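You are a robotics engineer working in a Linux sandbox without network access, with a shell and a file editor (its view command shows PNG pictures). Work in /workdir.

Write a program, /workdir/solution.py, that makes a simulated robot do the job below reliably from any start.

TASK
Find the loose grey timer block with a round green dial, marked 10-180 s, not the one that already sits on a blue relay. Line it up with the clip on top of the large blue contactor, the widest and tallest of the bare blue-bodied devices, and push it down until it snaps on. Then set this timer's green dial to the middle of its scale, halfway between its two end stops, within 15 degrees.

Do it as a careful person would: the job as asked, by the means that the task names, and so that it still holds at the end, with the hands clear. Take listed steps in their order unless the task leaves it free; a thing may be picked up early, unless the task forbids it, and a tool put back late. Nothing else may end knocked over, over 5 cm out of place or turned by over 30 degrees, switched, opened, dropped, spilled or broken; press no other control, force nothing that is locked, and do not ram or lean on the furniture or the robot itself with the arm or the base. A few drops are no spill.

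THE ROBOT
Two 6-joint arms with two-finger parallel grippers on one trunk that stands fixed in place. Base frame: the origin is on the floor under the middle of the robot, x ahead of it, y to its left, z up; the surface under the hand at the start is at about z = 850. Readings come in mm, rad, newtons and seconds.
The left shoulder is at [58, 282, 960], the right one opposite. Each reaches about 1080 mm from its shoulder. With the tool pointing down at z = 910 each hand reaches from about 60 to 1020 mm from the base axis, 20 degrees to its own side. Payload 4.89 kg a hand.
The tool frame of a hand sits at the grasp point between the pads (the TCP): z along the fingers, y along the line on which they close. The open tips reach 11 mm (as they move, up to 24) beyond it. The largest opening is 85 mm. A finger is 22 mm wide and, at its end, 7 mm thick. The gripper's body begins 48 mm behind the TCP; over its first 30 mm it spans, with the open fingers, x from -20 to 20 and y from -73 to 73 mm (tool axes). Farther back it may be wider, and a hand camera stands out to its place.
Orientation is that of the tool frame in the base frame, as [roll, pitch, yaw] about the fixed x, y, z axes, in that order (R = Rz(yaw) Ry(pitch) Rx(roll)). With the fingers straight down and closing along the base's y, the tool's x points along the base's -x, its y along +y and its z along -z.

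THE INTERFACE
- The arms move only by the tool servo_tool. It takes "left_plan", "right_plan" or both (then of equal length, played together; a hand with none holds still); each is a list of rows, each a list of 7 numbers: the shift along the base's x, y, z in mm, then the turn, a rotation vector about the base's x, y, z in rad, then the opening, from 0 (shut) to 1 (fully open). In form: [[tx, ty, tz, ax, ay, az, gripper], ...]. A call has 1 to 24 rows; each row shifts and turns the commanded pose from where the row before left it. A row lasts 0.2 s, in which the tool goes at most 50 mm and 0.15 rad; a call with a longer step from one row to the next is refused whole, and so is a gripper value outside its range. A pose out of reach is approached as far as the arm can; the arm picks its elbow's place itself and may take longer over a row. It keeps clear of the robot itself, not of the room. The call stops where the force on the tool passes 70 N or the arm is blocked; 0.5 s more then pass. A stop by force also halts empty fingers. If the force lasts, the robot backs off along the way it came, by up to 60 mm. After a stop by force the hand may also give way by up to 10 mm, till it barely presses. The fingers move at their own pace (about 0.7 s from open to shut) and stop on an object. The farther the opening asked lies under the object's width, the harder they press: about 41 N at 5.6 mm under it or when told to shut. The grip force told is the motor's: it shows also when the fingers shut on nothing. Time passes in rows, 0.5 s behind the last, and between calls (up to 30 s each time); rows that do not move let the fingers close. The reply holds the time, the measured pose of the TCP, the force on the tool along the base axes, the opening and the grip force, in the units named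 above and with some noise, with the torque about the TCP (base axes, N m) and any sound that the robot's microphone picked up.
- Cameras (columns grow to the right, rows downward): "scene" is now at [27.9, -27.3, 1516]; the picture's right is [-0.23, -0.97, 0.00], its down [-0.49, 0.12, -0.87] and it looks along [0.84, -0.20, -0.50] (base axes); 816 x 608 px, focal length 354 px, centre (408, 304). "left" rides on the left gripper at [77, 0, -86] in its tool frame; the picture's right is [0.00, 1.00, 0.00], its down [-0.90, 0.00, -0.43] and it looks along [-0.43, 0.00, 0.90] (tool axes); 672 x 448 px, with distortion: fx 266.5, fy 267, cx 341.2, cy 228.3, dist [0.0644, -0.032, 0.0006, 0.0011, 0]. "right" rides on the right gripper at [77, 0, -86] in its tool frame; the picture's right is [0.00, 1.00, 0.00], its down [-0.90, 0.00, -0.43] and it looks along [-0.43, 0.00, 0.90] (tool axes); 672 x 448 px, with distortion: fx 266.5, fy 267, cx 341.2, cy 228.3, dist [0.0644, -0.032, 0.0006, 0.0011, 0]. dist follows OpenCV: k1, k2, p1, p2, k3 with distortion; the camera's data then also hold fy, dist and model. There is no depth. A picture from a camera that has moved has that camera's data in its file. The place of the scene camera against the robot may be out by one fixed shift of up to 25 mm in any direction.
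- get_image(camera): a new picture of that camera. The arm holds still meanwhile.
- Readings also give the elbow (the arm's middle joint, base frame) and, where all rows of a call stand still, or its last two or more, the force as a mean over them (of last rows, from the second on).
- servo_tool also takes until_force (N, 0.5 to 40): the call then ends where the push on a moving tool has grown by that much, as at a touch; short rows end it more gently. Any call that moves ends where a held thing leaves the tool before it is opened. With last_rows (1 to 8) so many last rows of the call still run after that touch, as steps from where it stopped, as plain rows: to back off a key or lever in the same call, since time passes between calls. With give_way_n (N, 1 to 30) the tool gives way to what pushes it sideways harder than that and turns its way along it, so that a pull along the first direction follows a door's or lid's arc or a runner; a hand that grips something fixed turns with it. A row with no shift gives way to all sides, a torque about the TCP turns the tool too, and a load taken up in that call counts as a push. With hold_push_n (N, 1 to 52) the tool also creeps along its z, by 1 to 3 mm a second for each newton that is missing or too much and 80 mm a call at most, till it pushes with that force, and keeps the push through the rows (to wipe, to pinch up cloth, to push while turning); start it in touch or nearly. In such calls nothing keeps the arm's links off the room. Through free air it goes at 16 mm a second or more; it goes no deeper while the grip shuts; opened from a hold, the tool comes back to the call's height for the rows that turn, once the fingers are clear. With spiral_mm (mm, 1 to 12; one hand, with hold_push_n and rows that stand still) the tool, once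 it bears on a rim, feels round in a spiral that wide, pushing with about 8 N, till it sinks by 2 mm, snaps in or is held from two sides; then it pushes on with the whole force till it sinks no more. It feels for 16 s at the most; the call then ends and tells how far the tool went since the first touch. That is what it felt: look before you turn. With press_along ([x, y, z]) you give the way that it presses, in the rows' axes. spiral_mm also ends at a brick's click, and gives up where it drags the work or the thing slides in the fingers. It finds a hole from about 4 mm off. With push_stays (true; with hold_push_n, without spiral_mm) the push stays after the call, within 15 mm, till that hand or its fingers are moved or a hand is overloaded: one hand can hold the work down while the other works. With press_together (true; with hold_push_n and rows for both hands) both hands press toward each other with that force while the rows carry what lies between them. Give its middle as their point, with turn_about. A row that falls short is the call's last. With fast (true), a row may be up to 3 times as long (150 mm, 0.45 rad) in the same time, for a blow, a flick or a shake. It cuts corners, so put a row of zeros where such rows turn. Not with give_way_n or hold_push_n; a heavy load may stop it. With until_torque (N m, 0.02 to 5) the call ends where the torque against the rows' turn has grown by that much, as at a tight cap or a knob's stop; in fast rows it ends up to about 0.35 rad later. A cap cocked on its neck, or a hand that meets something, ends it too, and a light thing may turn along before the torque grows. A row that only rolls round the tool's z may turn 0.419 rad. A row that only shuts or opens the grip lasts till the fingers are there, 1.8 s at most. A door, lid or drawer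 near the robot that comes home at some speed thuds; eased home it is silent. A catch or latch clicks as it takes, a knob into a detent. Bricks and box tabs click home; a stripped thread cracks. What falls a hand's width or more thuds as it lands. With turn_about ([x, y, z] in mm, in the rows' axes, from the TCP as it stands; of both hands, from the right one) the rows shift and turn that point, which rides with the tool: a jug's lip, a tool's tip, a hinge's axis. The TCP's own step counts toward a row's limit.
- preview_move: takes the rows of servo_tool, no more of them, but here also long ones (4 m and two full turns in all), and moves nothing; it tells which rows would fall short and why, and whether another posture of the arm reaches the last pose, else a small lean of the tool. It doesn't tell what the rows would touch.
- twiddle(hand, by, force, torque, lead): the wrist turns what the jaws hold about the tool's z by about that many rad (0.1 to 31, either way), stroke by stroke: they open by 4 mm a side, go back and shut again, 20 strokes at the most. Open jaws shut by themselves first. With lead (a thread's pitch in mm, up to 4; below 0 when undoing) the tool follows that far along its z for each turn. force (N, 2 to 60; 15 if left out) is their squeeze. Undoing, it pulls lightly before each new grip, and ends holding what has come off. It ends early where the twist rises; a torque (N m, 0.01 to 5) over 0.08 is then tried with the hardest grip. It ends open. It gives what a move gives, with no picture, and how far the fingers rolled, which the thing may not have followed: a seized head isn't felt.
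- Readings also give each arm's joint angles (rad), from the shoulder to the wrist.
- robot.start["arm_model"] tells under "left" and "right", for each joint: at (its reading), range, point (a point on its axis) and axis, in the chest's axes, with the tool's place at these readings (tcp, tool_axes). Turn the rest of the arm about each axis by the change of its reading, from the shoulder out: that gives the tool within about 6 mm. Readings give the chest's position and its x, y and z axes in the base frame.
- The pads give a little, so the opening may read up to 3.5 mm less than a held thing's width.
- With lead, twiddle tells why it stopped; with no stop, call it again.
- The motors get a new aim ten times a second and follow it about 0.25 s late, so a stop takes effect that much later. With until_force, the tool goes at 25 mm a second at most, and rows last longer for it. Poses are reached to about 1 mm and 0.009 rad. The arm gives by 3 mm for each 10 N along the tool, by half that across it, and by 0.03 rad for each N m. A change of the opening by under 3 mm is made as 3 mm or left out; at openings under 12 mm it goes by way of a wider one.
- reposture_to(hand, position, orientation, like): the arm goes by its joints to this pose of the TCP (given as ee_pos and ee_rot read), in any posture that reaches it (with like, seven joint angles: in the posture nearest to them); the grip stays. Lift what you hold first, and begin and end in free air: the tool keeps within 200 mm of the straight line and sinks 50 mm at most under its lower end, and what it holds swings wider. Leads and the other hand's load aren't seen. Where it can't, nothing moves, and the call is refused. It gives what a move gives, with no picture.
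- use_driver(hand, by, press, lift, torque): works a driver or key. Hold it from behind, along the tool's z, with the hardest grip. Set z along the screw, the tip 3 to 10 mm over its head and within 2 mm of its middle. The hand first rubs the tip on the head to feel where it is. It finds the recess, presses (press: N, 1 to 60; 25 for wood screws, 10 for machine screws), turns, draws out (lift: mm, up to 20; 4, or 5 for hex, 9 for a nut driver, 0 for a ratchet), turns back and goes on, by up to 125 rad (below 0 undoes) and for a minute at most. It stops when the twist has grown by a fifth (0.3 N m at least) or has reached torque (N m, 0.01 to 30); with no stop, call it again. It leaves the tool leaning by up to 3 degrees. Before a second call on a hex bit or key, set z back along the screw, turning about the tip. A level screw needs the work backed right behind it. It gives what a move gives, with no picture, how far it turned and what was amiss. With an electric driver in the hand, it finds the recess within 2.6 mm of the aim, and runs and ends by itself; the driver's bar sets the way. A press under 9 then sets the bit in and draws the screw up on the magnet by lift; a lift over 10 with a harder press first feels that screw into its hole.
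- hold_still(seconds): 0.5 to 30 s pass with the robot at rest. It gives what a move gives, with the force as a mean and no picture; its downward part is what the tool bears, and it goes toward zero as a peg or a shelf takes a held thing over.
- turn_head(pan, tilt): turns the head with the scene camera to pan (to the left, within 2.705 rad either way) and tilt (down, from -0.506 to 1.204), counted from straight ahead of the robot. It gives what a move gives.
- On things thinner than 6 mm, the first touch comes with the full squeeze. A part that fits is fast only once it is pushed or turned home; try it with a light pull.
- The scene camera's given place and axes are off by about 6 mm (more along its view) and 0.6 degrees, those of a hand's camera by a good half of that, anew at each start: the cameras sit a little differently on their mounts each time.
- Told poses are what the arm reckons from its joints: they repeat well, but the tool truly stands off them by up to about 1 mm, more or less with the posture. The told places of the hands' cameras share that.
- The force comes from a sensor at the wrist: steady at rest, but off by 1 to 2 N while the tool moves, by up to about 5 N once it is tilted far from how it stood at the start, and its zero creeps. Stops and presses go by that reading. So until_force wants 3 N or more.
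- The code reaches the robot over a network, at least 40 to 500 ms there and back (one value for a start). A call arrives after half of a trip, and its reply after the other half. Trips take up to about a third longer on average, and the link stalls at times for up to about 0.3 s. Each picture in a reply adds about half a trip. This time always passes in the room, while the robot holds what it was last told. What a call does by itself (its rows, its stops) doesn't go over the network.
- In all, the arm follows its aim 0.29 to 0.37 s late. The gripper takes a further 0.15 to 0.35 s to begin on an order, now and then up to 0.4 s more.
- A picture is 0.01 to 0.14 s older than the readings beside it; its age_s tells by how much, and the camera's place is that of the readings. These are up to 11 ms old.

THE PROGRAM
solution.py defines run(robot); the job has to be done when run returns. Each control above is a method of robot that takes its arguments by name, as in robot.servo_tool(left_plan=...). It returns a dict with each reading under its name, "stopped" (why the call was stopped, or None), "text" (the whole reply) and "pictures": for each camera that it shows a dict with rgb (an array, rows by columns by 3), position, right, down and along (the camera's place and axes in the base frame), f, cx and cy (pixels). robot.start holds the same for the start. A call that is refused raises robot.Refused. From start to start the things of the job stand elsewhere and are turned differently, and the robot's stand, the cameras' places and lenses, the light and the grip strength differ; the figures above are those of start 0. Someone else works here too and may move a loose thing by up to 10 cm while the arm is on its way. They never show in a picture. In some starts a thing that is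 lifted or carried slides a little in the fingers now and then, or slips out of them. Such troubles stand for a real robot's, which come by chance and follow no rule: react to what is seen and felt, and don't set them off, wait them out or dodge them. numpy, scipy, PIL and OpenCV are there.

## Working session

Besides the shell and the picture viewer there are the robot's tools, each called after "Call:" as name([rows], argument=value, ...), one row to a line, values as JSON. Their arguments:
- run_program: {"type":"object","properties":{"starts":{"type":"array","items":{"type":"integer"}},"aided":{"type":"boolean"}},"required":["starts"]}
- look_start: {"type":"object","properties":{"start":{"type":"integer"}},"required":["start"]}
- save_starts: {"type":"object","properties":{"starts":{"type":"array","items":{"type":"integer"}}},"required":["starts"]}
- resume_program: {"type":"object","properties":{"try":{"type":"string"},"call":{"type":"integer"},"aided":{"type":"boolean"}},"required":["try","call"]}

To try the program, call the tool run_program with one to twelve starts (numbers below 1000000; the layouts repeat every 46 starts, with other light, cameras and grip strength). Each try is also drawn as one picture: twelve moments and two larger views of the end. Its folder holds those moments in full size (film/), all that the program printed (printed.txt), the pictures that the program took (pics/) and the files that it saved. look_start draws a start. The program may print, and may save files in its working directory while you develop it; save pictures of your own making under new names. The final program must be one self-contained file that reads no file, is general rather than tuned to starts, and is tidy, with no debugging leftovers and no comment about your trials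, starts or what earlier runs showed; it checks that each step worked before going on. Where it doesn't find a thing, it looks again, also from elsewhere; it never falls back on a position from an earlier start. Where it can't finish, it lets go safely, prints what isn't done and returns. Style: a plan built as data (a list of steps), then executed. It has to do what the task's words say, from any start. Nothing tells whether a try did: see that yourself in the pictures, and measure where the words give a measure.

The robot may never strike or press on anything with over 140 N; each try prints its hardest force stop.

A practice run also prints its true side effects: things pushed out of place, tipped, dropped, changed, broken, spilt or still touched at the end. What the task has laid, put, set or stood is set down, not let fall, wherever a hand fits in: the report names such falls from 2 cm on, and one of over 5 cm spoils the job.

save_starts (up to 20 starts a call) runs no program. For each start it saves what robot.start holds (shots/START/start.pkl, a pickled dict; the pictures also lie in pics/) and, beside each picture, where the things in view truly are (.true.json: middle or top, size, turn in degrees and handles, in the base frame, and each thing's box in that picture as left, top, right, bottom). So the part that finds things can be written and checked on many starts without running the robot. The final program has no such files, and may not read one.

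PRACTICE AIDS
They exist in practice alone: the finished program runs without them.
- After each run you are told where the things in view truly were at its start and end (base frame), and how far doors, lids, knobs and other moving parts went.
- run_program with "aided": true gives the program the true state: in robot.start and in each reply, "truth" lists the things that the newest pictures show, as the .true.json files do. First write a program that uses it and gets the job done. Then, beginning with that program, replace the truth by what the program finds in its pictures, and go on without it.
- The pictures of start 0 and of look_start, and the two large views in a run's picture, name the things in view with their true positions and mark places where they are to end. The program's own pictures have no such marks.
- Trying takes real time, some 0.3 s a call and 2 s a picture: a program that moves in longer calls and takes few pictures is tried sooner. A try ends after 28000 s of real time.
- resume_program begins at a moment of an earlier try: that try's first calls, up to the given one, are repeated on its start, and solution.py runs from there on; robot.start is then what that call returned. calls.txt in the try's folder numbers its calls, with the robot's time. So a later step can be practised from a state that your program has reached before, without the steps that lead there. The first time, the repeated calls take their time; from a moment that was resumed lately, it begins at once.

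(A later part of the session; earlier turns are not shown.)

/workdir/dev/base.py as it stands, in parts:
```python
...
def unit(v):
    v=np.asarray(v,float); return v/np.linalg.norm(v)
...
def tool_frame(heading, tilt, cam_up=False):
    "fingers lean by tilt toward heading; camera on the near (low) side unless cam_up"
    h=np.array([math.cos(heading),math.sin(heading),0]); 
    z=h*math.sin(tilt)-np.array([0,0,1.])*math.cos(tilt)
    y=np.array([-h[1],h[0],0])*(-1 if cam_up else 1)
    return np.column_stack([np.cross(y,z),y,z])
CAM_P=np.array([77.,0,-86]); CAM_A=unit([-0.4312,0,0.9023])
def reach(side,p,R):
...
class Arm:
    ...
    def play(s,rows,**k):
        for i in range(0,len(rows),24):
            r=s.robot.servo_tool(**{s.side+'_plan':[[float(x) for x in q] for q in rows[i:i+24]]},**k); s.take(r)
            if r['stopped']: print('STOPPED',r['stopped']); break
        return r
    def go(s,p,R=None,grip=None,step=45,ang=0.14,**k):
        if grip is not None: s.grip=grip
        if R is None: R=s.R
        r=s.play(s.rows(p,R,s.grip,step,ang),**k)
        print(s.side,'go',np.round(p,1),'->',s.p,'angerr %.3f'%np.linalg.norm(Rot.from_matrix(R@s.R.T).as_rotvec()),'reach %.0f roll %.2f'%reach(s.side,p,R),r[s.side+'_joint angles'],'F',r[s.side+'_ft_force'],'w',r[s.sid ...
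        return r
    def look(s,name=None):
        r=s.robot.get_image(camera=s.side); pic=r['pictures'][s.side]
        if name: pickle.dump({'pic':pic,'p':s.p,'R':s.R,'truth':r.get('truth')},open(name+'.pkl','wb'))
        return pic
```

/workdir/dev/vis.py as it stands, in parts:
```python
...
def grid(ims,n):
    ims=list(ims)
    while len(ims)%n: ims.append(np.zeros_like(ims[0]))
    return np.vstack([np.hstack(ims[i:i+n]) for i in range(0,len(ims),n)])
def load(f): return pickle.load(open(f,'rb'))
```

View /workdir/pics/m.png

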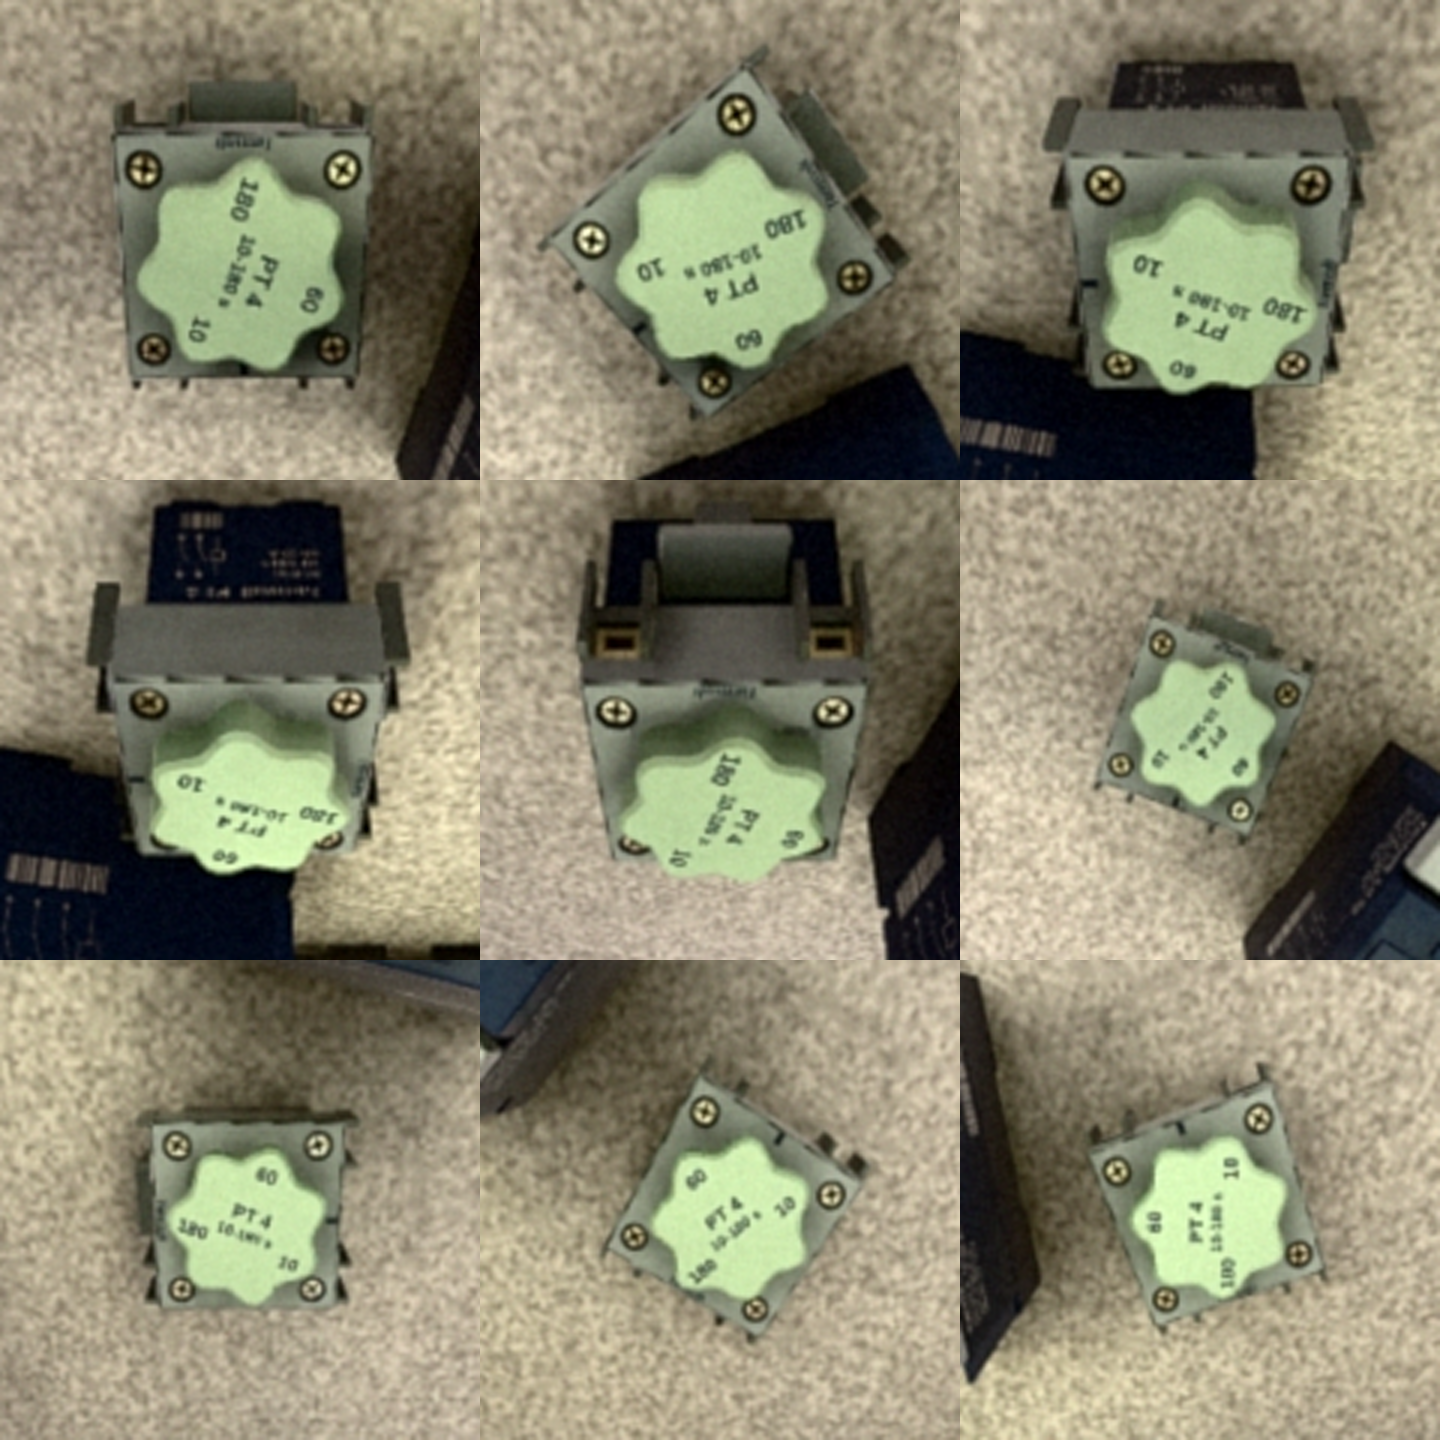

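View /workdir/pics/m2.png

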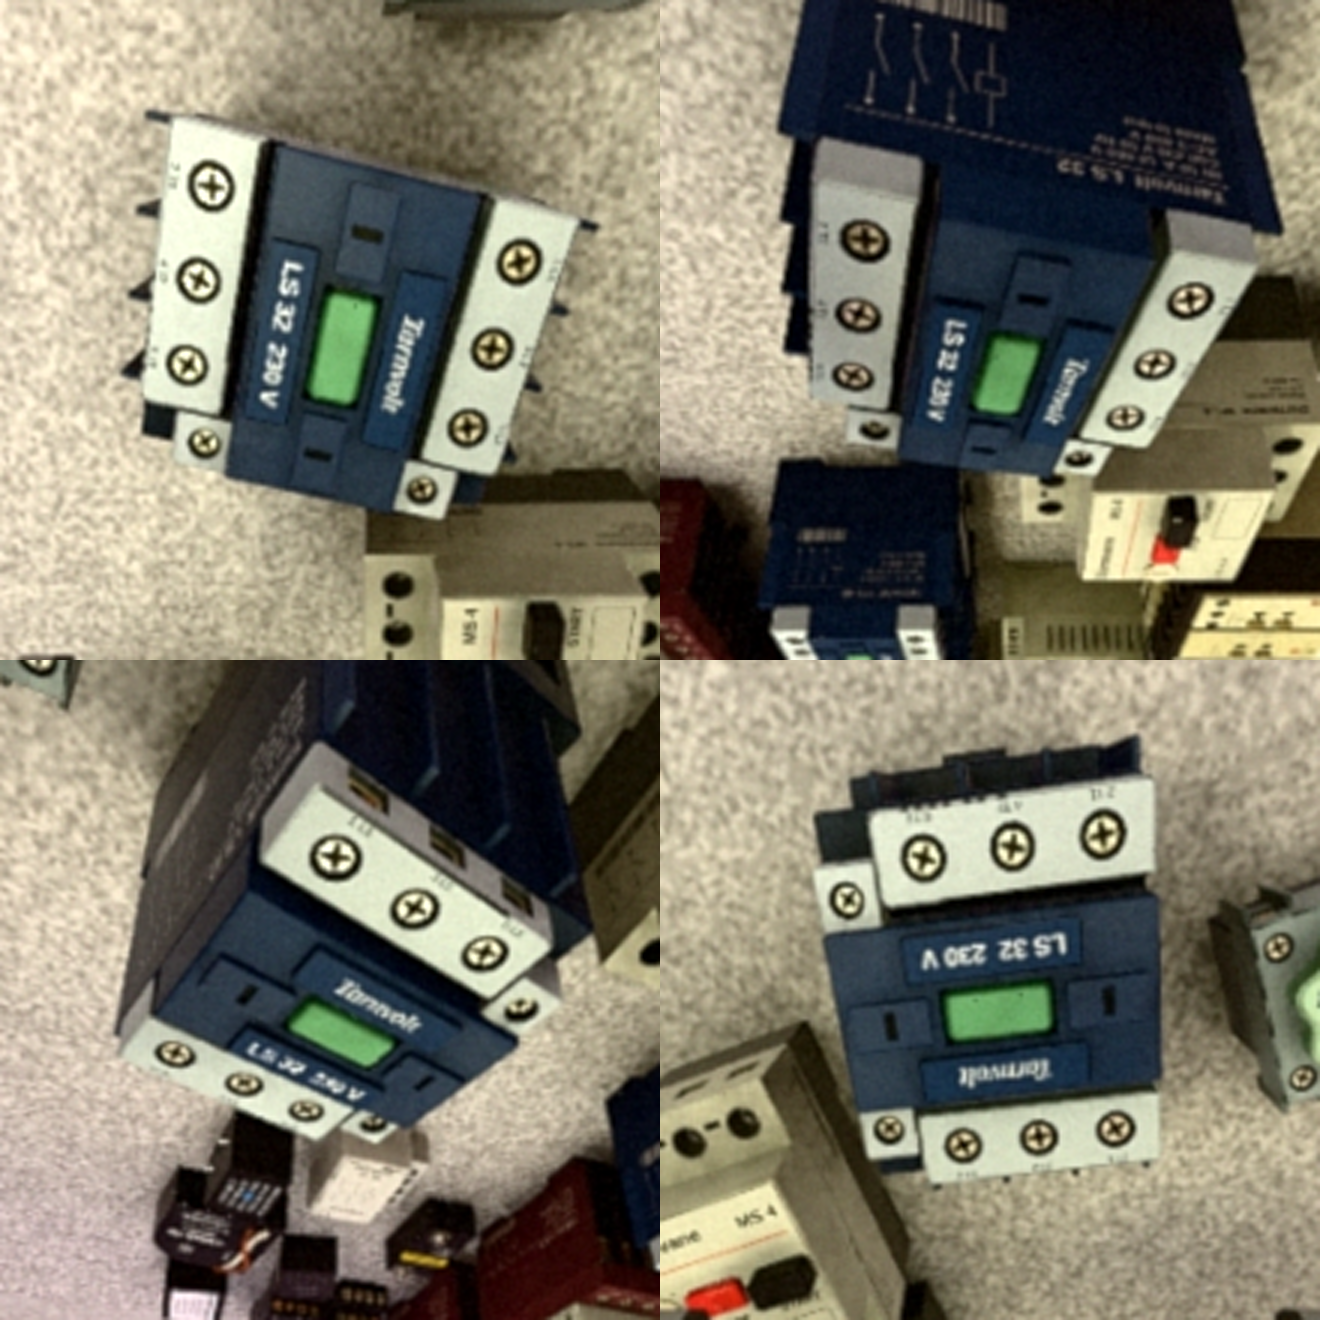

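```bash
cd /workdir; cat > dev/layouts.py <<'E'
import json
LAY={}
for s in range(46):
    T={}
    for c in ('scene','left','right'):
        for t in json.load(open(f'/workdir/shots/{s}/pics/000_{c}.true.json'))['things']: T.setdefault(t['name'],t)
    LAY[s]=(T['large contactor']['centre'],T['large contactor']['yaw'],T['10-180 s delay dial']['centre'])
E
python3 - <<'E'
import sys; sys.path.insert(0,'dev')
from base import *
from layouts import LAY
def mintilt(side,p,hd,need=8):
    for t in range(0,91,5):
        R=tool_frame(hd,math.radians(t))
        if reach(side,p,R)[0]>need: return t
    return None
for s,(c,yaw,t) in LAY.items():
    o=f'{s:2d} c{c[:2]} {yaw:5.0f} rel({c[0]-t[0]:4.0f},{c[1]-t[1]:4.0f}) R {math.hypot(c[0]-60,c[1]+420):.0f} {math.hypot(c[0]-60,c[1]-420):.0f}'
    for name,off,z in(('X',90,990),('Y',0,990),('cX',90,925)):
        o+=' | '+name
        for side in('right','left'):
            best=[]
            for k in(0,180):
                hd=math.radians(yaw+off+k)
                p=np.array([c[0],c[1],z]); 
                if name=='cX': p=p-20*np.array([math.cos(hd),math.sin(hd),0])
                m=mintilt(side,p,hd)
                if m is not None: best.append((m,int((yaw+off+k+180)%360-180)))
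            o+=f' {side[0]}:{min(best) if best else "-"}'
    print(o)
E
```

```text
 0 c[978.0, -62.0]    -8 rel( 148,   8) R 985 1037 | X r:(60, 82) l:- | Y r:(30, -8) l:(45, -8) | cX r:(45, 82) l:-
 1 c[812.0, 6.0]    77 rel(  32,  76) R 864 858 | X r:(0, -13) l:(0, -13) | Y r:(0, -103) l:(0, -103) | cX r:(0, -13) l:(0, -13)
 2 c[1017.0, -77.0]    85 rel( 137,  43) R 1017 1078 | X r:(40, -5) l:- | Y r:- l:- | cX r:(30, -5) l:(60, -5)
 3 c[881.0, 56.0]   -17 rel( 101, 126) R 949 898 | X r:(25, 73) l:- | Y r:(25, -17) l:(10, -17) | cX r:(15, 73) l:(15, -107)
 4 c[921.0, -42.0]  -141 rel(  91,  28) R 940 977 | X r:- l:(25, -51) | Y r:(20, 39) l:- | cX r:(50, -51) l:(20, -51)
 5 c[913.0, -47.0]   103 rel(  33,  73) R 931 972 | X r:(15, 13) l:(35, 13) | Y r:- l:(35, -77) | cX r:(5, 13) l:(25, 13)
 6 c[886.0, 84.0]     6 rel( 106, 104) R 968 892 | X r:(55, 96) l:(10, -84) | Y r:(25, 6) l:(5, 6) | cX r:(45, 96) l:(0, -84)
 7 c[971.0, 26.0]    95 rel(  91,  96) R 1014 993 | X r:(40, 5) l:(35, 5) | Y r:- l:(70, -85) | cX r:(30, 5) l:(25, 5)
 8 c[855.0, 59.0]    98 rel(  25,  79) R 928 873 | X r:(15, 8) l:(5, 8) | Y r:(35, 98) l:(5, -82) | cX r:(5, 8) l:(0, -172)
 9 c[1039.0, -44.0]  -149 rel( 209, -24) R 1049 1083 | X r:- l:- | Y r:(45, 31) l:- | cX r:- l:-
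10 c[1041.0, -77.0]   151 rel( 261,  -7) R 1039 1100 | X r:- l:- | Y r:- l:- | cX r:(50, 61) l:-
11 c[874.0, -64.0]    47 rel(  94,   6) R 888 947 | X r:(10, -43) l:(20, -43) | Y r:(5, 47) l:- | cX r:(0, -43) l:(10, -43)
12 c[879.0, 29.0]   -11 rel(  99,  49) R 934 908 | X r:(25, 79) l:(35, -101) | Y r:(20, -11) l:(10, -11) | cX r:(15, 79) l:(15, -101)
13 c[1023.0, -82.0]    89 rel( 193, -12) R 1021 1086 | X r:(40, -1) l:- | Y r:- l:- | cX r:(30, -1) l:-
14 c[935.0, -32.0]    89 rel( 105,  88) R 957 985 | X r:(25, -1) l:(30, -1) | Y r:(50, 89) l:(70, -91) | cX r:(15, -1) l:(20, -1)
15 c[1016.0, 16.0]   -92 rel( 136,  36) R 1051 1038 | X r:(60, -2) l:(45, -2) | Y r:- l:- | cX r:(45, -2) l:(35, -2)
16 c[966.0, -117.0]     3 rel(  86, -47) R 955 1053 | X r:- l:- | Y r:(20, 3) l:- | cX r:- l:-
17 c[1038.0, -56.0]   162 rel( 208,  14) R 1044 1088 | X r:- l:- | Y r:- l:- | cX r:- l:-
18 c[870.0, -63.0]   -32 rel(  90,   7) R 885 943 | X r:(5, 58) l:- | Y r:(5, -32) l:(20, -32) | cX r:(0, 58) l:-
19 c[1037.0, -72.0]   -97 rel( 157, -52) R 1037 1094 | X r:(50, -7) l:- | Y r:- l:- | cX r:(40, -7) l:-
20 c[966.0, -132.0]    93 rel(  86, -12) R 951 1061 | X r:(20, 3) l:- | Y r:- l:- | cX r:(10, 3) l:-
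21 c[922.0, -75.0]   118 rel(  92, -55) R 928 994 | X r:(15, 28) l:- | Y r:- l:(35, -62) | cX r:(5, 28) l:(50, 28)
22 c[963.0, -7.0]   -31 rel( 133,  13) R 993 999 | X r:(35, 59) l:- | Y r:- l:(30, -31) | cX r:(25, 59) l:-
23 c[918.0, 95.0]    81 rel(  88, 115) R 1001 917 | X r:(45, -9) l:(10, -9) | Y r:(50, 81) l:- | cX r:(30, -9) l:(5, -9)
24 c[976.0, -10.0]  -148 rel(  96,  60) R 1004 1012 | X r:- l:(40, -58) | Y r:(30, 32) l:- | cX r:- l:(30, -58)
25 c[1019.0, -159.0]     0 rel( 139, -39) R 994 1120 | X r:- l:- | Y r:(30, 0) l:- | cX r:- l:-
26 c[993.0, -104.0]   -91 rel( 163,  16) R 985 1070 | X r:(30, -1) l:- | Y r:- l:- | cX r:(20, -1) l:-
27 c[945.0, -78.0]   -44 rel( 115,  42) R 949 1015 | X r:(20, 46) l:- | Y r:(45, -44) l:(35, -44) | cX r:(10, 46) l:-
28 c[883.0, 84.0]    11 rel( 103, 154) R 965 889 | X r:(75, 101) l:(10, -79) | Y r:(25, 11) l:(5, 11) | cX r:(60, 101) l:(0, -79)
29 c[861.0, 56.0]    -9 rel(  81, 126) R 932 880 | X r:(25, 81) l:(10, -99) | Y r:(20, -9) l:(5, -9) | cX r:(10, 81) l:(0, -99)
30 c[954.0, -136.0]    25 rel( 174, -66) R 938 1053 | X r:- l:- | Y r:(15, 25) l:- | cX r:- l:(50, -65)
31 c[973.0, 46.0]   -32 rel(  93, 116) R 1025 987 | X r:(45, 58) l:- | Y r:- l:(30, -32) | cX r:(35, 58) l:-
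32 c[1014.0, -106.0]   -47 rel( 184, -36) R 1004 1089 | X r:(35, 43) l:- | Y r:- l:- | cX r:(25, 43) l:-
33 c[929.0, -65.0]    14 rel(  99,  55) R 939 995 | X r:- l:(45, -76) | Y r:(15, 14) l:(45, 14) | cX r:- l:(35, -76)
34 c[927.0, 62.0]   -95 rel(  97, 132) R 992 938 | X r:(35, -5) l:(15, -5) | Y r:(55, 85) l:(55, -95) | cX r:(25, -5) l:(10, -5)
35 c[1075.0, -164.0]   124 rel( 195, -44) R 1047 1171 | X r:(50, 34) l:- | Y r:- l:- | cX r:(40, 34) l:-
36 c[922.0, -33.0]    61 rel( 142, -13) R 945 974 | X r:(30, -29) l:(25, -29) | Y r:(20, 61) l:- | cX r:(20, -29) l:(15, -29)
37 c[924.0, -57.0]   120 rel(  94, -37) R 937 987 | X r:(15, 30) l:- | Y r:- l:(30, -60) | cX r:(10, 30) l:(45, 30)
38 c[914.0, 17.0]    85 rel( 134,  37) R 959 944 | X r:(25, -5) l:(20, -5) | Y r:(40, 85) l:(50, -95) | cX r:(15, -5) l:(10, -5)
39 c[968.0, -108.0]   158 rel( 138,  12) R 960 1050 | X r:(30, 68) l:- | Y r:(30, -22) l:(50, -22) | cX r:(20, 68) l:-
40 c[1034.0, -44.0]   -53 rel( 254, -24) R 1044 1079 | X r:(45, 37) l:- | Y r:- l:- | cX r:(35, 37) l:-
41 c[911.0, -72.0]  -173 rel( 131,  -2) R 919 983 | X r:(45, 97) l:(45, -83) | Y r:(15, 7) l:(35, 7) | cX r:(25, 97) l:(35, -83)
42 c[981.0, -80.0]  -124 rel( 201, -10) R 982 1048 | X r:(50, -34) l:(45, -34) | Y r:(30, 56) l:- | cX r:(35, -34) l:(35, -34)
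43 c[1032.0, -32.0]  -101 rel( 202, -12) R 1047 1072 | X r:- l:(65, -11) | Y r:- l:- | cX r:(50, -11) l:(50, -11)
44 c[967.0, -70.0]  -160 rel(  87,   0) R 972 1031 | X r:- l:(60, -70) | Y r:(25, 20) l:- | cX r:- l:(45, -70)
45 c[736.0, -9.0]   -37 rel( -94,  61) R 791 801 | X r:(0, -127) l:(0, -127) | Y r:(0, -37) l:(0, -37) | cX r:(0, -127) l:(0, -127)
```

```bash
cd /workdir; cat >> dev/base.py <<'E'
def show(r,side,tag=''):
    print(tag,'p',r[side+'_ee_pos'],'rot',r[side+'_ee_rot'],'F',r[side+'_ft_force'],'M',r[side+'_ft_torque'],'w',r[side+'_width'],r[side+'_finger_force'],'|',r['stopped'],'|',[l for l in r['text'].split('\n') if not l.startswith(('t:','left','right','chest','head'))])
def truth(r,names=('pneumatic timer','large contactor','10-180 s delay dial','timer release catch')):
    for t in r.get('truth') or []:
        if t['name'] in names: print('   TRUE',t['name'],t['centre'],t.get('yaw'),t.get('tilt'),t.get('now'),t.get('foot_top_z'))
E
cat > dev/e2.py <<'E'
def run(robot):
    A=Arm(robot,'right')
    T=np.array([830,-70,850.]); C=np.array([736,-9,942.]); cy=math.radians(-37)
    C=C+1.2*np.array([-math.sin(cy),math.cos(cy),0])
    A.go([700,-100,1080],tool_frame(0,0))
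    i=0
    # survey of the contactor
    for hd,tilt,d in [(0,0,150),(1.2,0,150),(2.4,0,150),(0.9,0.5,150),(-0.65,0.5,150),(-1.3,0,150),(-2.4,0,150)]:
        R=tool_frame(hd,tilt); a=R@unit([-0.25,0,0.97]); p=C-a*d-R@CAM_P; p[2]=max(p[2],975)
        if hd==-1.3: A.go(p,tool_frame(0,0))
        A.go(p,R); A.look('c%d'%i); i+=1
    A.go([830,-70,1000],tool_frame(-1.5,0))
    R=tool_frame(0,0)
    A.go([850,-70,980],R); A.look('t0')
    A.go([830,-70,930],R,grip=0.75); A.look('t1')
    A.go([830,-70,893],R); A.go([830,-70,893],R);  A.look('t2')
    r=A.play([[0,0,0,0,0,0,0]]); A.grip=0; show(r,'right','closed'); A.look('t3')
    r=A.go([830,-70,1010],R); show(r,'right','lifted'); A.look('t4')
    r=robot.hold_still(seconds=1); show(r,'right','hold')
    R=tool_frame(math.radians(53),0)
    A.go([C[0],C[1],1000],R); r=A.go([C[0],C[1],995],R); show(r,'right'); A.look('p0'); truth(robot.get_image(camera='right'))
    for k in range(24):
        r=A.play([[0,0,-1.5,0,0,0,0]]); show(r,'right','push%d'%k)
        if r['right_ft_force'][2]>48: break
    A.look('p1'); truth(robot.get_image(camera='right'))
E
cat dev/base.py dev/e2.py > solution.py
```

```text
(no output)
```

Call:
run_program(starts=[45], aided=true)

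```text
start 45: the program ran to its end; ended at 69 s after 59 calls; force stops 0; side effects: air timer is still touched; picture: runs/006_start45/film.png
truly, at the start (base frame, mm): large contactor middle [736.0, -9.0, 896.0], turned -37.0 degrees; 10-180 s delay dial middle [830.0, -70.0, 903.0], turned to -90.0 degrees (shut -135.0, open 135.0); level timer mode dial middle [749.0, 189.0, 915.0], turned to -0.0 degrees (shut -135.0, open 135.0); level timer range dial middle [762.0, 189.0, 915.0], turned to -0.0 degrees (shut -135.0, open 135.0); level timer time dial middle [775.0, 190.0, 917.0], turned to -0.0 degrees (shut -135.0, open 135.0); phase monitor middle [773.0, 163.0, 890.0], turned -90.0 degrees; time relay middle [773.0, 142.0, 890.0], turned -90.0 degrees; time relay middle [774.0, 119.0, 890.0], turned -90.0 degrees; level timer middle [765.0, 186.0, 882.0], turned -88.0 degrees; float switch lead middle [794.0, 215.0, 899.0]; current dial middle [819.0, 100.0, 926.0], turned to 0.0 degrees (shut -135.0, open 135.0); float switch middle [760.0, 243.0, 871.0], turned -112.0 degrees; starter stop button middle [819.0, 86.0, 922.0], slid to 4.0 (shut 0.0, open 4.0); float middle [755.0, 246.0, 865.0], slid to 5.0 (shut 0.0, open 8.0); starter start button middle [820.0, 70.0, 926.0], slid to 0.0 (shut 0.0, open 4.0); push-button contact block middle [748.0, 71.0, 863.0], turned -87.0 degrees
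truly, at the end (base frame, mm): large contactor middle [750.0, -37.0, 896.0], turned -37.0 degrees; 10-180 s delay dial middle [740.0, -1.0, 992.0], turned to -90.0 degrees (shut -135.0, open 135.0); pneumatic timer middle [739.0, -5.0, 964.0], turned -36.0 degrees; timer release catch middle [726.0, -23.0, 962.0], turned to -0.0 degrees (shut 0.0, open 16.0); contact carrier middle [750.0, -35.0, 938.0], slid to -0.0 (shut 0.0, open 4.0); starter start button middle [820.0, 70.0, 926.0], slid to 0.0 (shut 0.0, open 4.0); starter stop button middle [819.0, 86.0, 922.0], slid to 4.0 (shut 0.0, open 4.0); current dial middle [819.0, 100.0, 926.0], turned to 0.0 degrees (shut -135.0, open 135.0); push-button contact block middle [748.0, 71.0, 863.0], turned -87.0 degrees; time relay range dial middle [787.0, 124.0, 931.0], turned to 0.0 degrees (shut -135.0, open 135.0); motor starter middle [819.0, 84.0, 887.0], turned -89.0 degrees; time relay middle [774.0, 119.0, 890.0], turned -90.0 degrees; time relay middle [773.0, 142.0, 890.0], turned -90.0 degrees; phase monitor middle [773.0, 163.0, 890.0], turned -90.0 degrees; level timer mode dial middle [749.0, 189.0, 915.0], turned to -0.0 degrees (shut -135.0, open 135.0); level timer range dial middle [762.0, 189.0, 915.0], turned to -0.0 degrees (shut -135.0, open 135.0)
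truly, parts that move: 10-180 s delay dial turns from -135 (shut) to 135 (open) degrees: -90 at the start, -90 to -90 on the way, -90 at the end; level timer mode dial turns from -135 (shut) to 135 (open) degrees: -0 at the start, -0 to -0 on the way, -0 at the end; level timer range dial turns from -135 (shut) to 135 (open) degrees: -0 at the start, -0 to -0 on the way, -0 at the end; level timer time dial turns from -135 (shut) to 135 (open) degrees: -0 at the start, -0 to -0 on the way, -0 at the end; current dial turns from -135 (shut) to 135 (open) degrees: 0 at the start, 0 to 0 on the way, 0 at the end; starter stop button slides from 0 (shut) to 4 (open) mm: 4 at the start, 4 to 4 on the way, 4 at the end; float slides from 0 (shut) to 8 (open) mm: 5 at the start, 5 to 5 on the way, 5 at the end; starter start button slides from 0 (shut) to 4 (open) mm: 0 at the start, 0 to 0 on the way, 0 at the end
-3.14, 0.0, -2.217] F [-0.9, -0.2, 14.0] M [-0.21, 0.01, 0.01] w 42.8 43.3 | None | []
push7 p [737.0, -7.6, 991.3] rot [-3.138, 0.002, -2.217] F [-1.3, -0.5, 15.9] M [-0.19, -0.01, 0.0] w 42.8 43.8 | None | []
push8 p [737.0, -7.6, 991.3] rot [-3.138, 0.002, -2.217] F [-1.8, -0.6, 19.5] M [-0.23, 0.02, 0.0] w 42.8 44.2 | None | []
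push9 p [737.0, -7.5, 991.3] rot [-3.136, 0.002, -2.217] F [-2.0, -0.7, 21.1] M [-0.27, 0.01, -0.01] w 42.8 44.1 | None | []
push10 p [737.2, -7.4, 991.1] rot [-3.135, 0.001, -2.217] F [-2.6, -0.7, 24.8] M [-0.32, -0.01, -0.01] w 42.8 43.7 | None | []
push11 p [737.2, -7.3, 991.1] rot [-3.133, 0.001, -2.217] F [-2.9, -1.0, 26.6] M [-0.32, 0.0, -0.02] w 42.8 43.6 | None | []
push12 p [737.2, -7.2, 991.1] rot [-3.131, 0.002, -2.217] F [-3.4, -1.1, 30.2] M [-0.37, 0.01, -0.02] w 42.8 43.6 | None | []
push13 p [737.2, -7.4, 991.1] rot [-3.131, 0.005, -2.217] F [-3.5, 0.7, 31.8] M [-0.31, -0.03, -0.01] w 42.8 43.6 | None | []
push14 p [737.2, -7.2, 991.0] rot [-3.13, 0.003, -2.218] F [-4.3, -1.0, 35.3] M [-0.44, -0.01, -0.03] w 42.8 43.5 | None | []
push15 p [737.2, -7.2, 991.0] rot [-3.13, 0.007, -2.216] F [-4.2, 0.6, 37.1] M [-0.38, -0.03, -0.03] w 42.8 44.3 | None | []
push16 p [737.2, -7.2, 990.9] rot [-3.13, 0.007, -2.216] F [-4.1, 0.6, 38.8] M [-0.37, 0.0, -0.02] w 42.8 43.7 | None | []
push17 p [737.4, -6.5, 989.9] rot [-3.128, 0.009, -2.217] F [-2.9, 2.9, 41.2] M [-0.42, -0.06, -0.02] w 42.8 44.2 | None | []
push18 p [737.7, -6.0, 989.4] rot [-3.126, 0.009, -2.217] F [-3.3, 3.3, 42.2] M [-0.45, -0.12, -0.01] w 42.8 44.0 | None | []
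push19 p [737.6, -6.0, 989.1] rot [-3.122, 0.013, -2.215] F [-1.1, 4.4, 44.0] M [-0.48, -0.19, 0.02] w 42.8 43.9 | None | []
push20 p [738.1, -4.9, 988.1] rot [-3.122, 0.016, -2.215] F [-1.4, 6.4, 45.4] M [-0.42, -0.32, 0.04] w 43.3 43.2 | None | []
push21 p [738.3, -4.7, 987.7] rot [-3.121, 0.018, -2.213] F [-1.0, 7.0, 46.3] M [-0.47, -0.32, 0.05] w 43.3 43.0 | None | []
push22 p [738.7, -3.8, 986.0] rot [-3.121, 0.019, -2.213] F [-0.1, 8.0, 45.6] M [-0.41, -0.36, 0.08] w 43.3 43.7 | None | []
push23 p [738.9, -3.7, 984.7] rot [-3.119, 0.021, -2.211] F [1.6, 9.1, 46.6] M [-0.42, -0.43, 0.11] w 43.3 43.7 | None | []
   TRUE large contactor [750.0, -37.0, 896.0] -37.0 0 None [850.0, 942.0]
   TRUE 10-180 s delay dial [740.0, -1.0, 992.0] None None -90.0 None
   TRUE pneumatic timer [739.0, -5.0, 964.0] -36.0 9 None [935.0, 993.0]
   TRUE timer release catch [726.0, -23.0, 962.0] None None -0.0 None
```

```bash
cd /workdir; cut -c1-230 runs/006_start45/printed.txt | head -36; python3 - <<'E'
import sys; sys.path.insert(0,'dev')
from vis import *
D='runs/006_start45/'
for n in ['c%d'%i for i in range(7)]+['t0','t1','t4','p0']:
    d=load(D+n+'.pkl'); print(n,[(t['centre'],t['yaw']) for t in d['truth'] if t['name']=='large contactor'])
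cv2.imwrite('pics/m.png',grid([load(D+n+'.pkl')['pic']['rgb'][...,::-1] for n in ('c0','t1','t3','t4','p0','p1')],2))
E
```

```text
right go [ 700 -100 1080] -> [ 700.4  -99.6 1080. ] angerr 0.002 reach 114 roll 0.28 [0.276, 0.522, 0.0, 1.065, 1.583, 1.571, 0.276] F [-0.5, -0.2, 0.6] w 85.3
right go [ 776.3   -8.  1001.3] -> [ 775.7   -7.9 1001. ] angerr 0.002 reach 48 roll 0.36 [0.36, 0.866, 0.0, 0.688, 1.55, 1.571, 0.36] F [-0.4, 0.3, 0.7] w 85.3
right go [ 751.1   28.8 1001.3] -> [ 751.6   29.1 1000.5] angerr 0.001 reach 50 roll -0.79 [0.412, 0.859, 0.0, 0.698, 1.557, 1.571, -0.789] F [-0.1, -0.3, 0.0] w 85.3
right go [ 707.5   18.7 1001.3] -> [ 707.8   17.8 1002.3] angerr 0.003 reach 89 roll -1.98 [0.422, 0.719, 0.0, 0.942, 1.662, 1.569, -1.981] F [0.5, -0.4, 0.1] w 85.3
right go [ 740.6   -3.1 1013. ] -> [ 740.4   -3.  1013. ] angerr 0.006 reach 190 roll -0.54 [0.295, 0.543, 0.0, 1.391, 2.354, 1.29, -0.546] F [-2.6, -1.5, 0.1] w 85.3
right go [ 741.7  -11.9 1013. ] -> [ 740.9  -10.8 1013.5] angerr 0.007 reach 123 roll 1.10 [0.508, 0.682, 0.0, 1.107, 2.0, 2.032, 1.112] F [0.9, 0.6, 0.4] w 85.3
right go [ 747.3  -46.2 1001.3] -> [ 747.4  -46.4 1001. ] angerr 0.004 reach 89 roll 0.33 [0.325, 0.721, 0.0, 0.942, 1.663, 1.569, 0.328] F [0.0, -0.6, 0.7] w 85.3
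right go [ 747.3  -46.2 1001.3] -> [ 747.5  -46.4 1000.7] angerr 0.004 reach 89 roll 1.63 [0.326, 0.724, 0.0, 0.935, 1.656, 1.573, 1.628] F [0.3, -0.2, 0.2] w 85.3
right go [ 707.5  -34.8 1001.3] -> [ 708.1  -34.4 1002.2] angerr 0.002 reach 116 roll 2.76 [0.358, 0.641, 0.0, 1.075, 1.716, 1.571, 2.756] F [0.5, 0.6, 0.3] w 85.3
right go [ 830  -70 1000] -> [829.7 -70.6 999.8] angerr 0.004 reach 30 roll 1.77 [0.267, 0.944, 0.0, 0.543, 1.485, 1.569, 1.765] F [-0.2, -0.7, 0.8] w 85.3
right go [850 -70 980] -> [849.5 -68.7 979.3] angerr 0.004 reach 19 roll 0.26 [0.264, 1.03, 0.0, 0.431, 1.461, 1.573, 0.265] F [0.6, 0.4, 0.9] w 85.3
right go [830 -70 930] -> [829.5 -70.  930.1] angerr 0.008 reach 52 roll 0.27 [0.265, 0.942, 0.0, 0.726, 1.67, 1.564, 0.262] F [0.2, 0.2, 1.2] w 64.5
right go [830 -70 893] -> [830.6 -70.1 893.2] angerr 0.006 reach 61 roll 0.27 [0.267, 0.965, 0.0, 0.775, 1.74, 1.573, 0.272] F [0.3, 0.5, 1.0] w 64.5
right go [830 -70 893] -> [829.8 -69.9 893.4] angerr 0.004 reach 61 roll 0.27 [0.269, 0.963, 0.0, 0.78, 1.742, 1.573, 0.264] F [1.0, 0.0, 1.4] w 64.5
closed p [829.9, -69.9, 893.3] rot [-3.14, 0.0, -3.138] F [0.7, 0.1, 1.5] M [0.03, 0.1, 0.03] w 42.8 43.9 | None | []
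right go [ 830  -70 1010] -> [ 830.   -70.1 1009.8] angerr 0.004 reach 26 roll 0.27 [0.267, 0.951, 0.0, 0.504, 1.454, 1.573, 0.264] F [0.2, -0.4, 0.1] w 42.8
lifted p [830.0, -70.1, 1009.8] rot [-3.14, 0.0, -3.138] F [0.2, -0.4, 0.1] M [0.07, 0.03, 0.0] w 42.8 43.7 | None | []
hold p [829.8, -70.0, 1009.7] rot [-3.14, 0.0, -3.138] F [-0.3, -0.5, -0.2] M [0.08, -0.04, 0.01] w 42.8 43.8 | None | []
right go [ 736.7   -8.  1000. ] -> [ 736.2   -8.  1000.4] angerr 0.007 reach 80 roll -0.55 [0.379, 0.749, 0.0, 0.897, 1.648, 1.574, -0.541] F [0.8, -0.1, -0.3] w 42.8
right go [736.7  -8.  995. ] -> [737.3  -7.8 995. ] angerr 0.007 reach 82 roll -0.55 [0.375, 0.754, 0.0, 0.899, 1.651, 1.564, -0.552] F [-0.2, -0.3, 0.2] w 42.8
 p [737.3, -7.8, 995.0] rot [3.135, 0.002, -2.217] F [-0.2, -0.3, 0.2] M [0.06, -0.03, -0.02] w 42.8 43.2 | None | []
   TRUE large contactor [749.0, -36.0, 896.0] -37.0 0 None [850.0, 942.0]
   TRUE 10-180 s delay dial [737.0, -7.0, 998.0] None None -90.0 None
   TRUE pneumatic timer [737.0, -7.0, 970.0] -37.0 0 None [945.0, 994.0]
   TRUE timer release catch [725.0, -24.0, 964.0] None None -0.0 None
push0 p [737.3, -7.8, 993.3] rot [3.135, 0.0, -2.217] F [-0.2, 0.1, 0.1] M [0.01, -0.02, 0.0] w 42.8 43.4 | None | []
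push1 p [737.3, -7.9, 991.8] rot [3.135, 0.0, -2.217] F [0.3, 0.2, 0.1] M [0.0, 0.06, 0.02] w 42.8 44.4 | None | []
push2 p [737.2, -7.8, 991.4] rot [3.136, 0.0, -2.216] F [0.2, -0.1, 2.7] M [-0.01, 0.02, 0.03] w 42.8 43.6 | None | []
push3 p [737.2, -7.8, 991.4] rot [3.138, 0.0, -2.216] F [0.2, 0.1, 5.2] M [-0.07, 0.02, 0.02] w 42.8 43.9 | None | []
push4 p [737.1, -7.7, 991.3] rot [3.141, 0.0, -2.217] F [-0.3, -0.1, 8.4] M [-0.11, -0.01, 0.01] w 42.8 43.7 | None | []
push5 p [737.1, -7.7, 991.3] rot [3.141, 0.0, -2.217] F [-0.3, -0.1, 10.3] M [-0.15, 0.01, 0.02] w 42.8 44.0 | None | []
push6 p [737.0, -7.6, 991.3] rot [-3.14, 0.0, -2.217] F [-0.9, -0.2, 14.0] M [-0.21, 0.01, 0.01] w 42.8 43.3 | None | []
push7 p [737.0, -7.6, 991.3] rot [-3.138, 0.002, -2.217] F [-1.3, -0.5, 15.9] M [-0.19, -0.01, 0.0] w 42.8 43.8 | None | []
push8 p [737.0, -7.6, 991.3] rot [-3.138, 0.002, -2.217] F [-1.8, -0.6, 19.5] M [-0.23, 0.02, 0.0] w 42.8 44.2 | None | []
push9 p [737.0, -7.5, 991.3] rot [-3.136, 0.002, -2.217] F [-2.0, -0.7, 21.1] M [-0.27, 0.01, -0.01] w 42.8 44.1 | None | []
push10 p [737.2, -7.4, 991.1] rot [-3.135, 0.001, -2.217] F [-2.6, -0.7, 24.8] M [-0.32, -0.01, -0.01] w 42.8 43.7 | None | []
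c0 [([749.0, -36.0, 896.0], -37.0)]
c1 [([749.0, -36.0, 896.0], -37.0)]
c2 [([749.0, -36.0, 896.0], -37.0)]
c3 [([749.0, -36.0, 896.0], -37.0)]
c4 [([749.0, -36.0, 896.0], -37.0)]
c5 [([749.0, -36.0, 896.0], -37.0)]
c6 [([749.0, -36.0, 896.0], -37.0)]
t0 [([749.0, -36.0, 896.0], -37.0)]
t1 [([749.0, -36.0, 896.0], -37.0)]
t4 [([749.0, -36.0, 896.0], -37.0)]
p0 [([749.0, -36.0, 896.0], -37.0)]
```

View /workdir/pics/m.png

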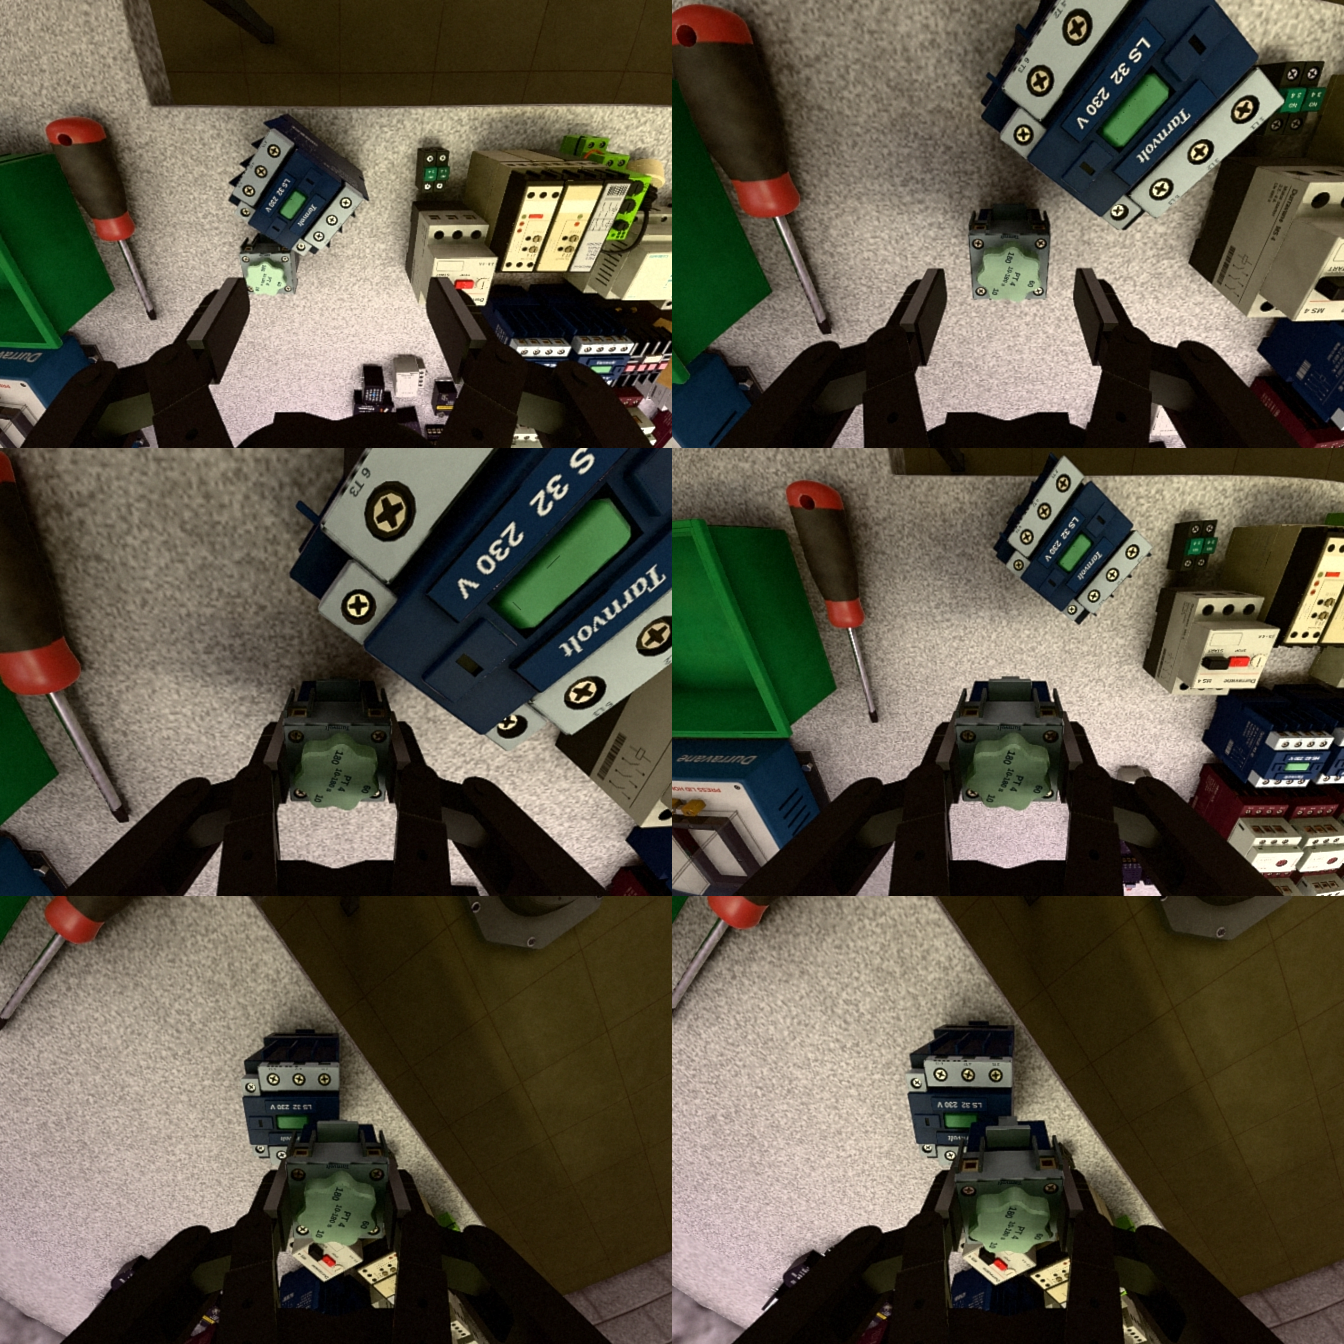

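```bash
cd /workdir; cat >> dev/base.py <<'E'
def thing(r,name):
    c=[t for t in r.get('truth') or [] if t['name']==name]
    return c[0] if c else None
E
cat > dev/e2.py <<'E'
FLIP=0
def run(robot):
    A=Arm(robot,'right')
    T=np.array([830,-70,850.])
    A.go([700,-100,1080],tool_frame(0,0))
    R=tool_frame(0,0)
    A.go([830,-70,1000],R)
    c=thing(robot.get_image(camera='right'),'large contactor'); print(c)
    C=np.array(c['centre']); cy=math.radians(c['yaw']); C=C+1.2*np.array([-math.sin(cy),math.cos(cy),0])
    A.go([830,-70,930],R,grip=0.75)
    A.go([830,-70,888],R);  A.look('t2')
    r=A.play([[0,0,0,0,0,0,0]]); A.grip=0; show(r,'right','closed'); A.look('t3')
    r=A.go([830,-70,1010],R); show(r,'right','lifted')
    R=tool_frame(cy+math.pi/2-FLIP*math.pi,0)
    A.go([C[0],C[1],1000],R); r=A.go([C[0],C[1],988],R); show(r,'right'); A.look('p0'); truth(robot.get_image(camera='right'))
    for k in range(24):
        r=A.play([[0,0,-1.5,0,0,0,0]]); show(r,'right','push%d'%k)
        if r['right_ft_force'][2]>48 or 'click' in r['text']: break
    A.look('p1'); truth(robot.get_image(camera='right'))
    r=A.play([[0,0,0,0,0,0,0.75]]); A.grip=0.75; show(r,'right','open')
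    A.go(A.p+[0,0,30]); A.look('p2'); truth(robot.get_image(camera='right'))
E
cat dev/base.py dev/e2.py > solution.py
```

```text
(no output)
```

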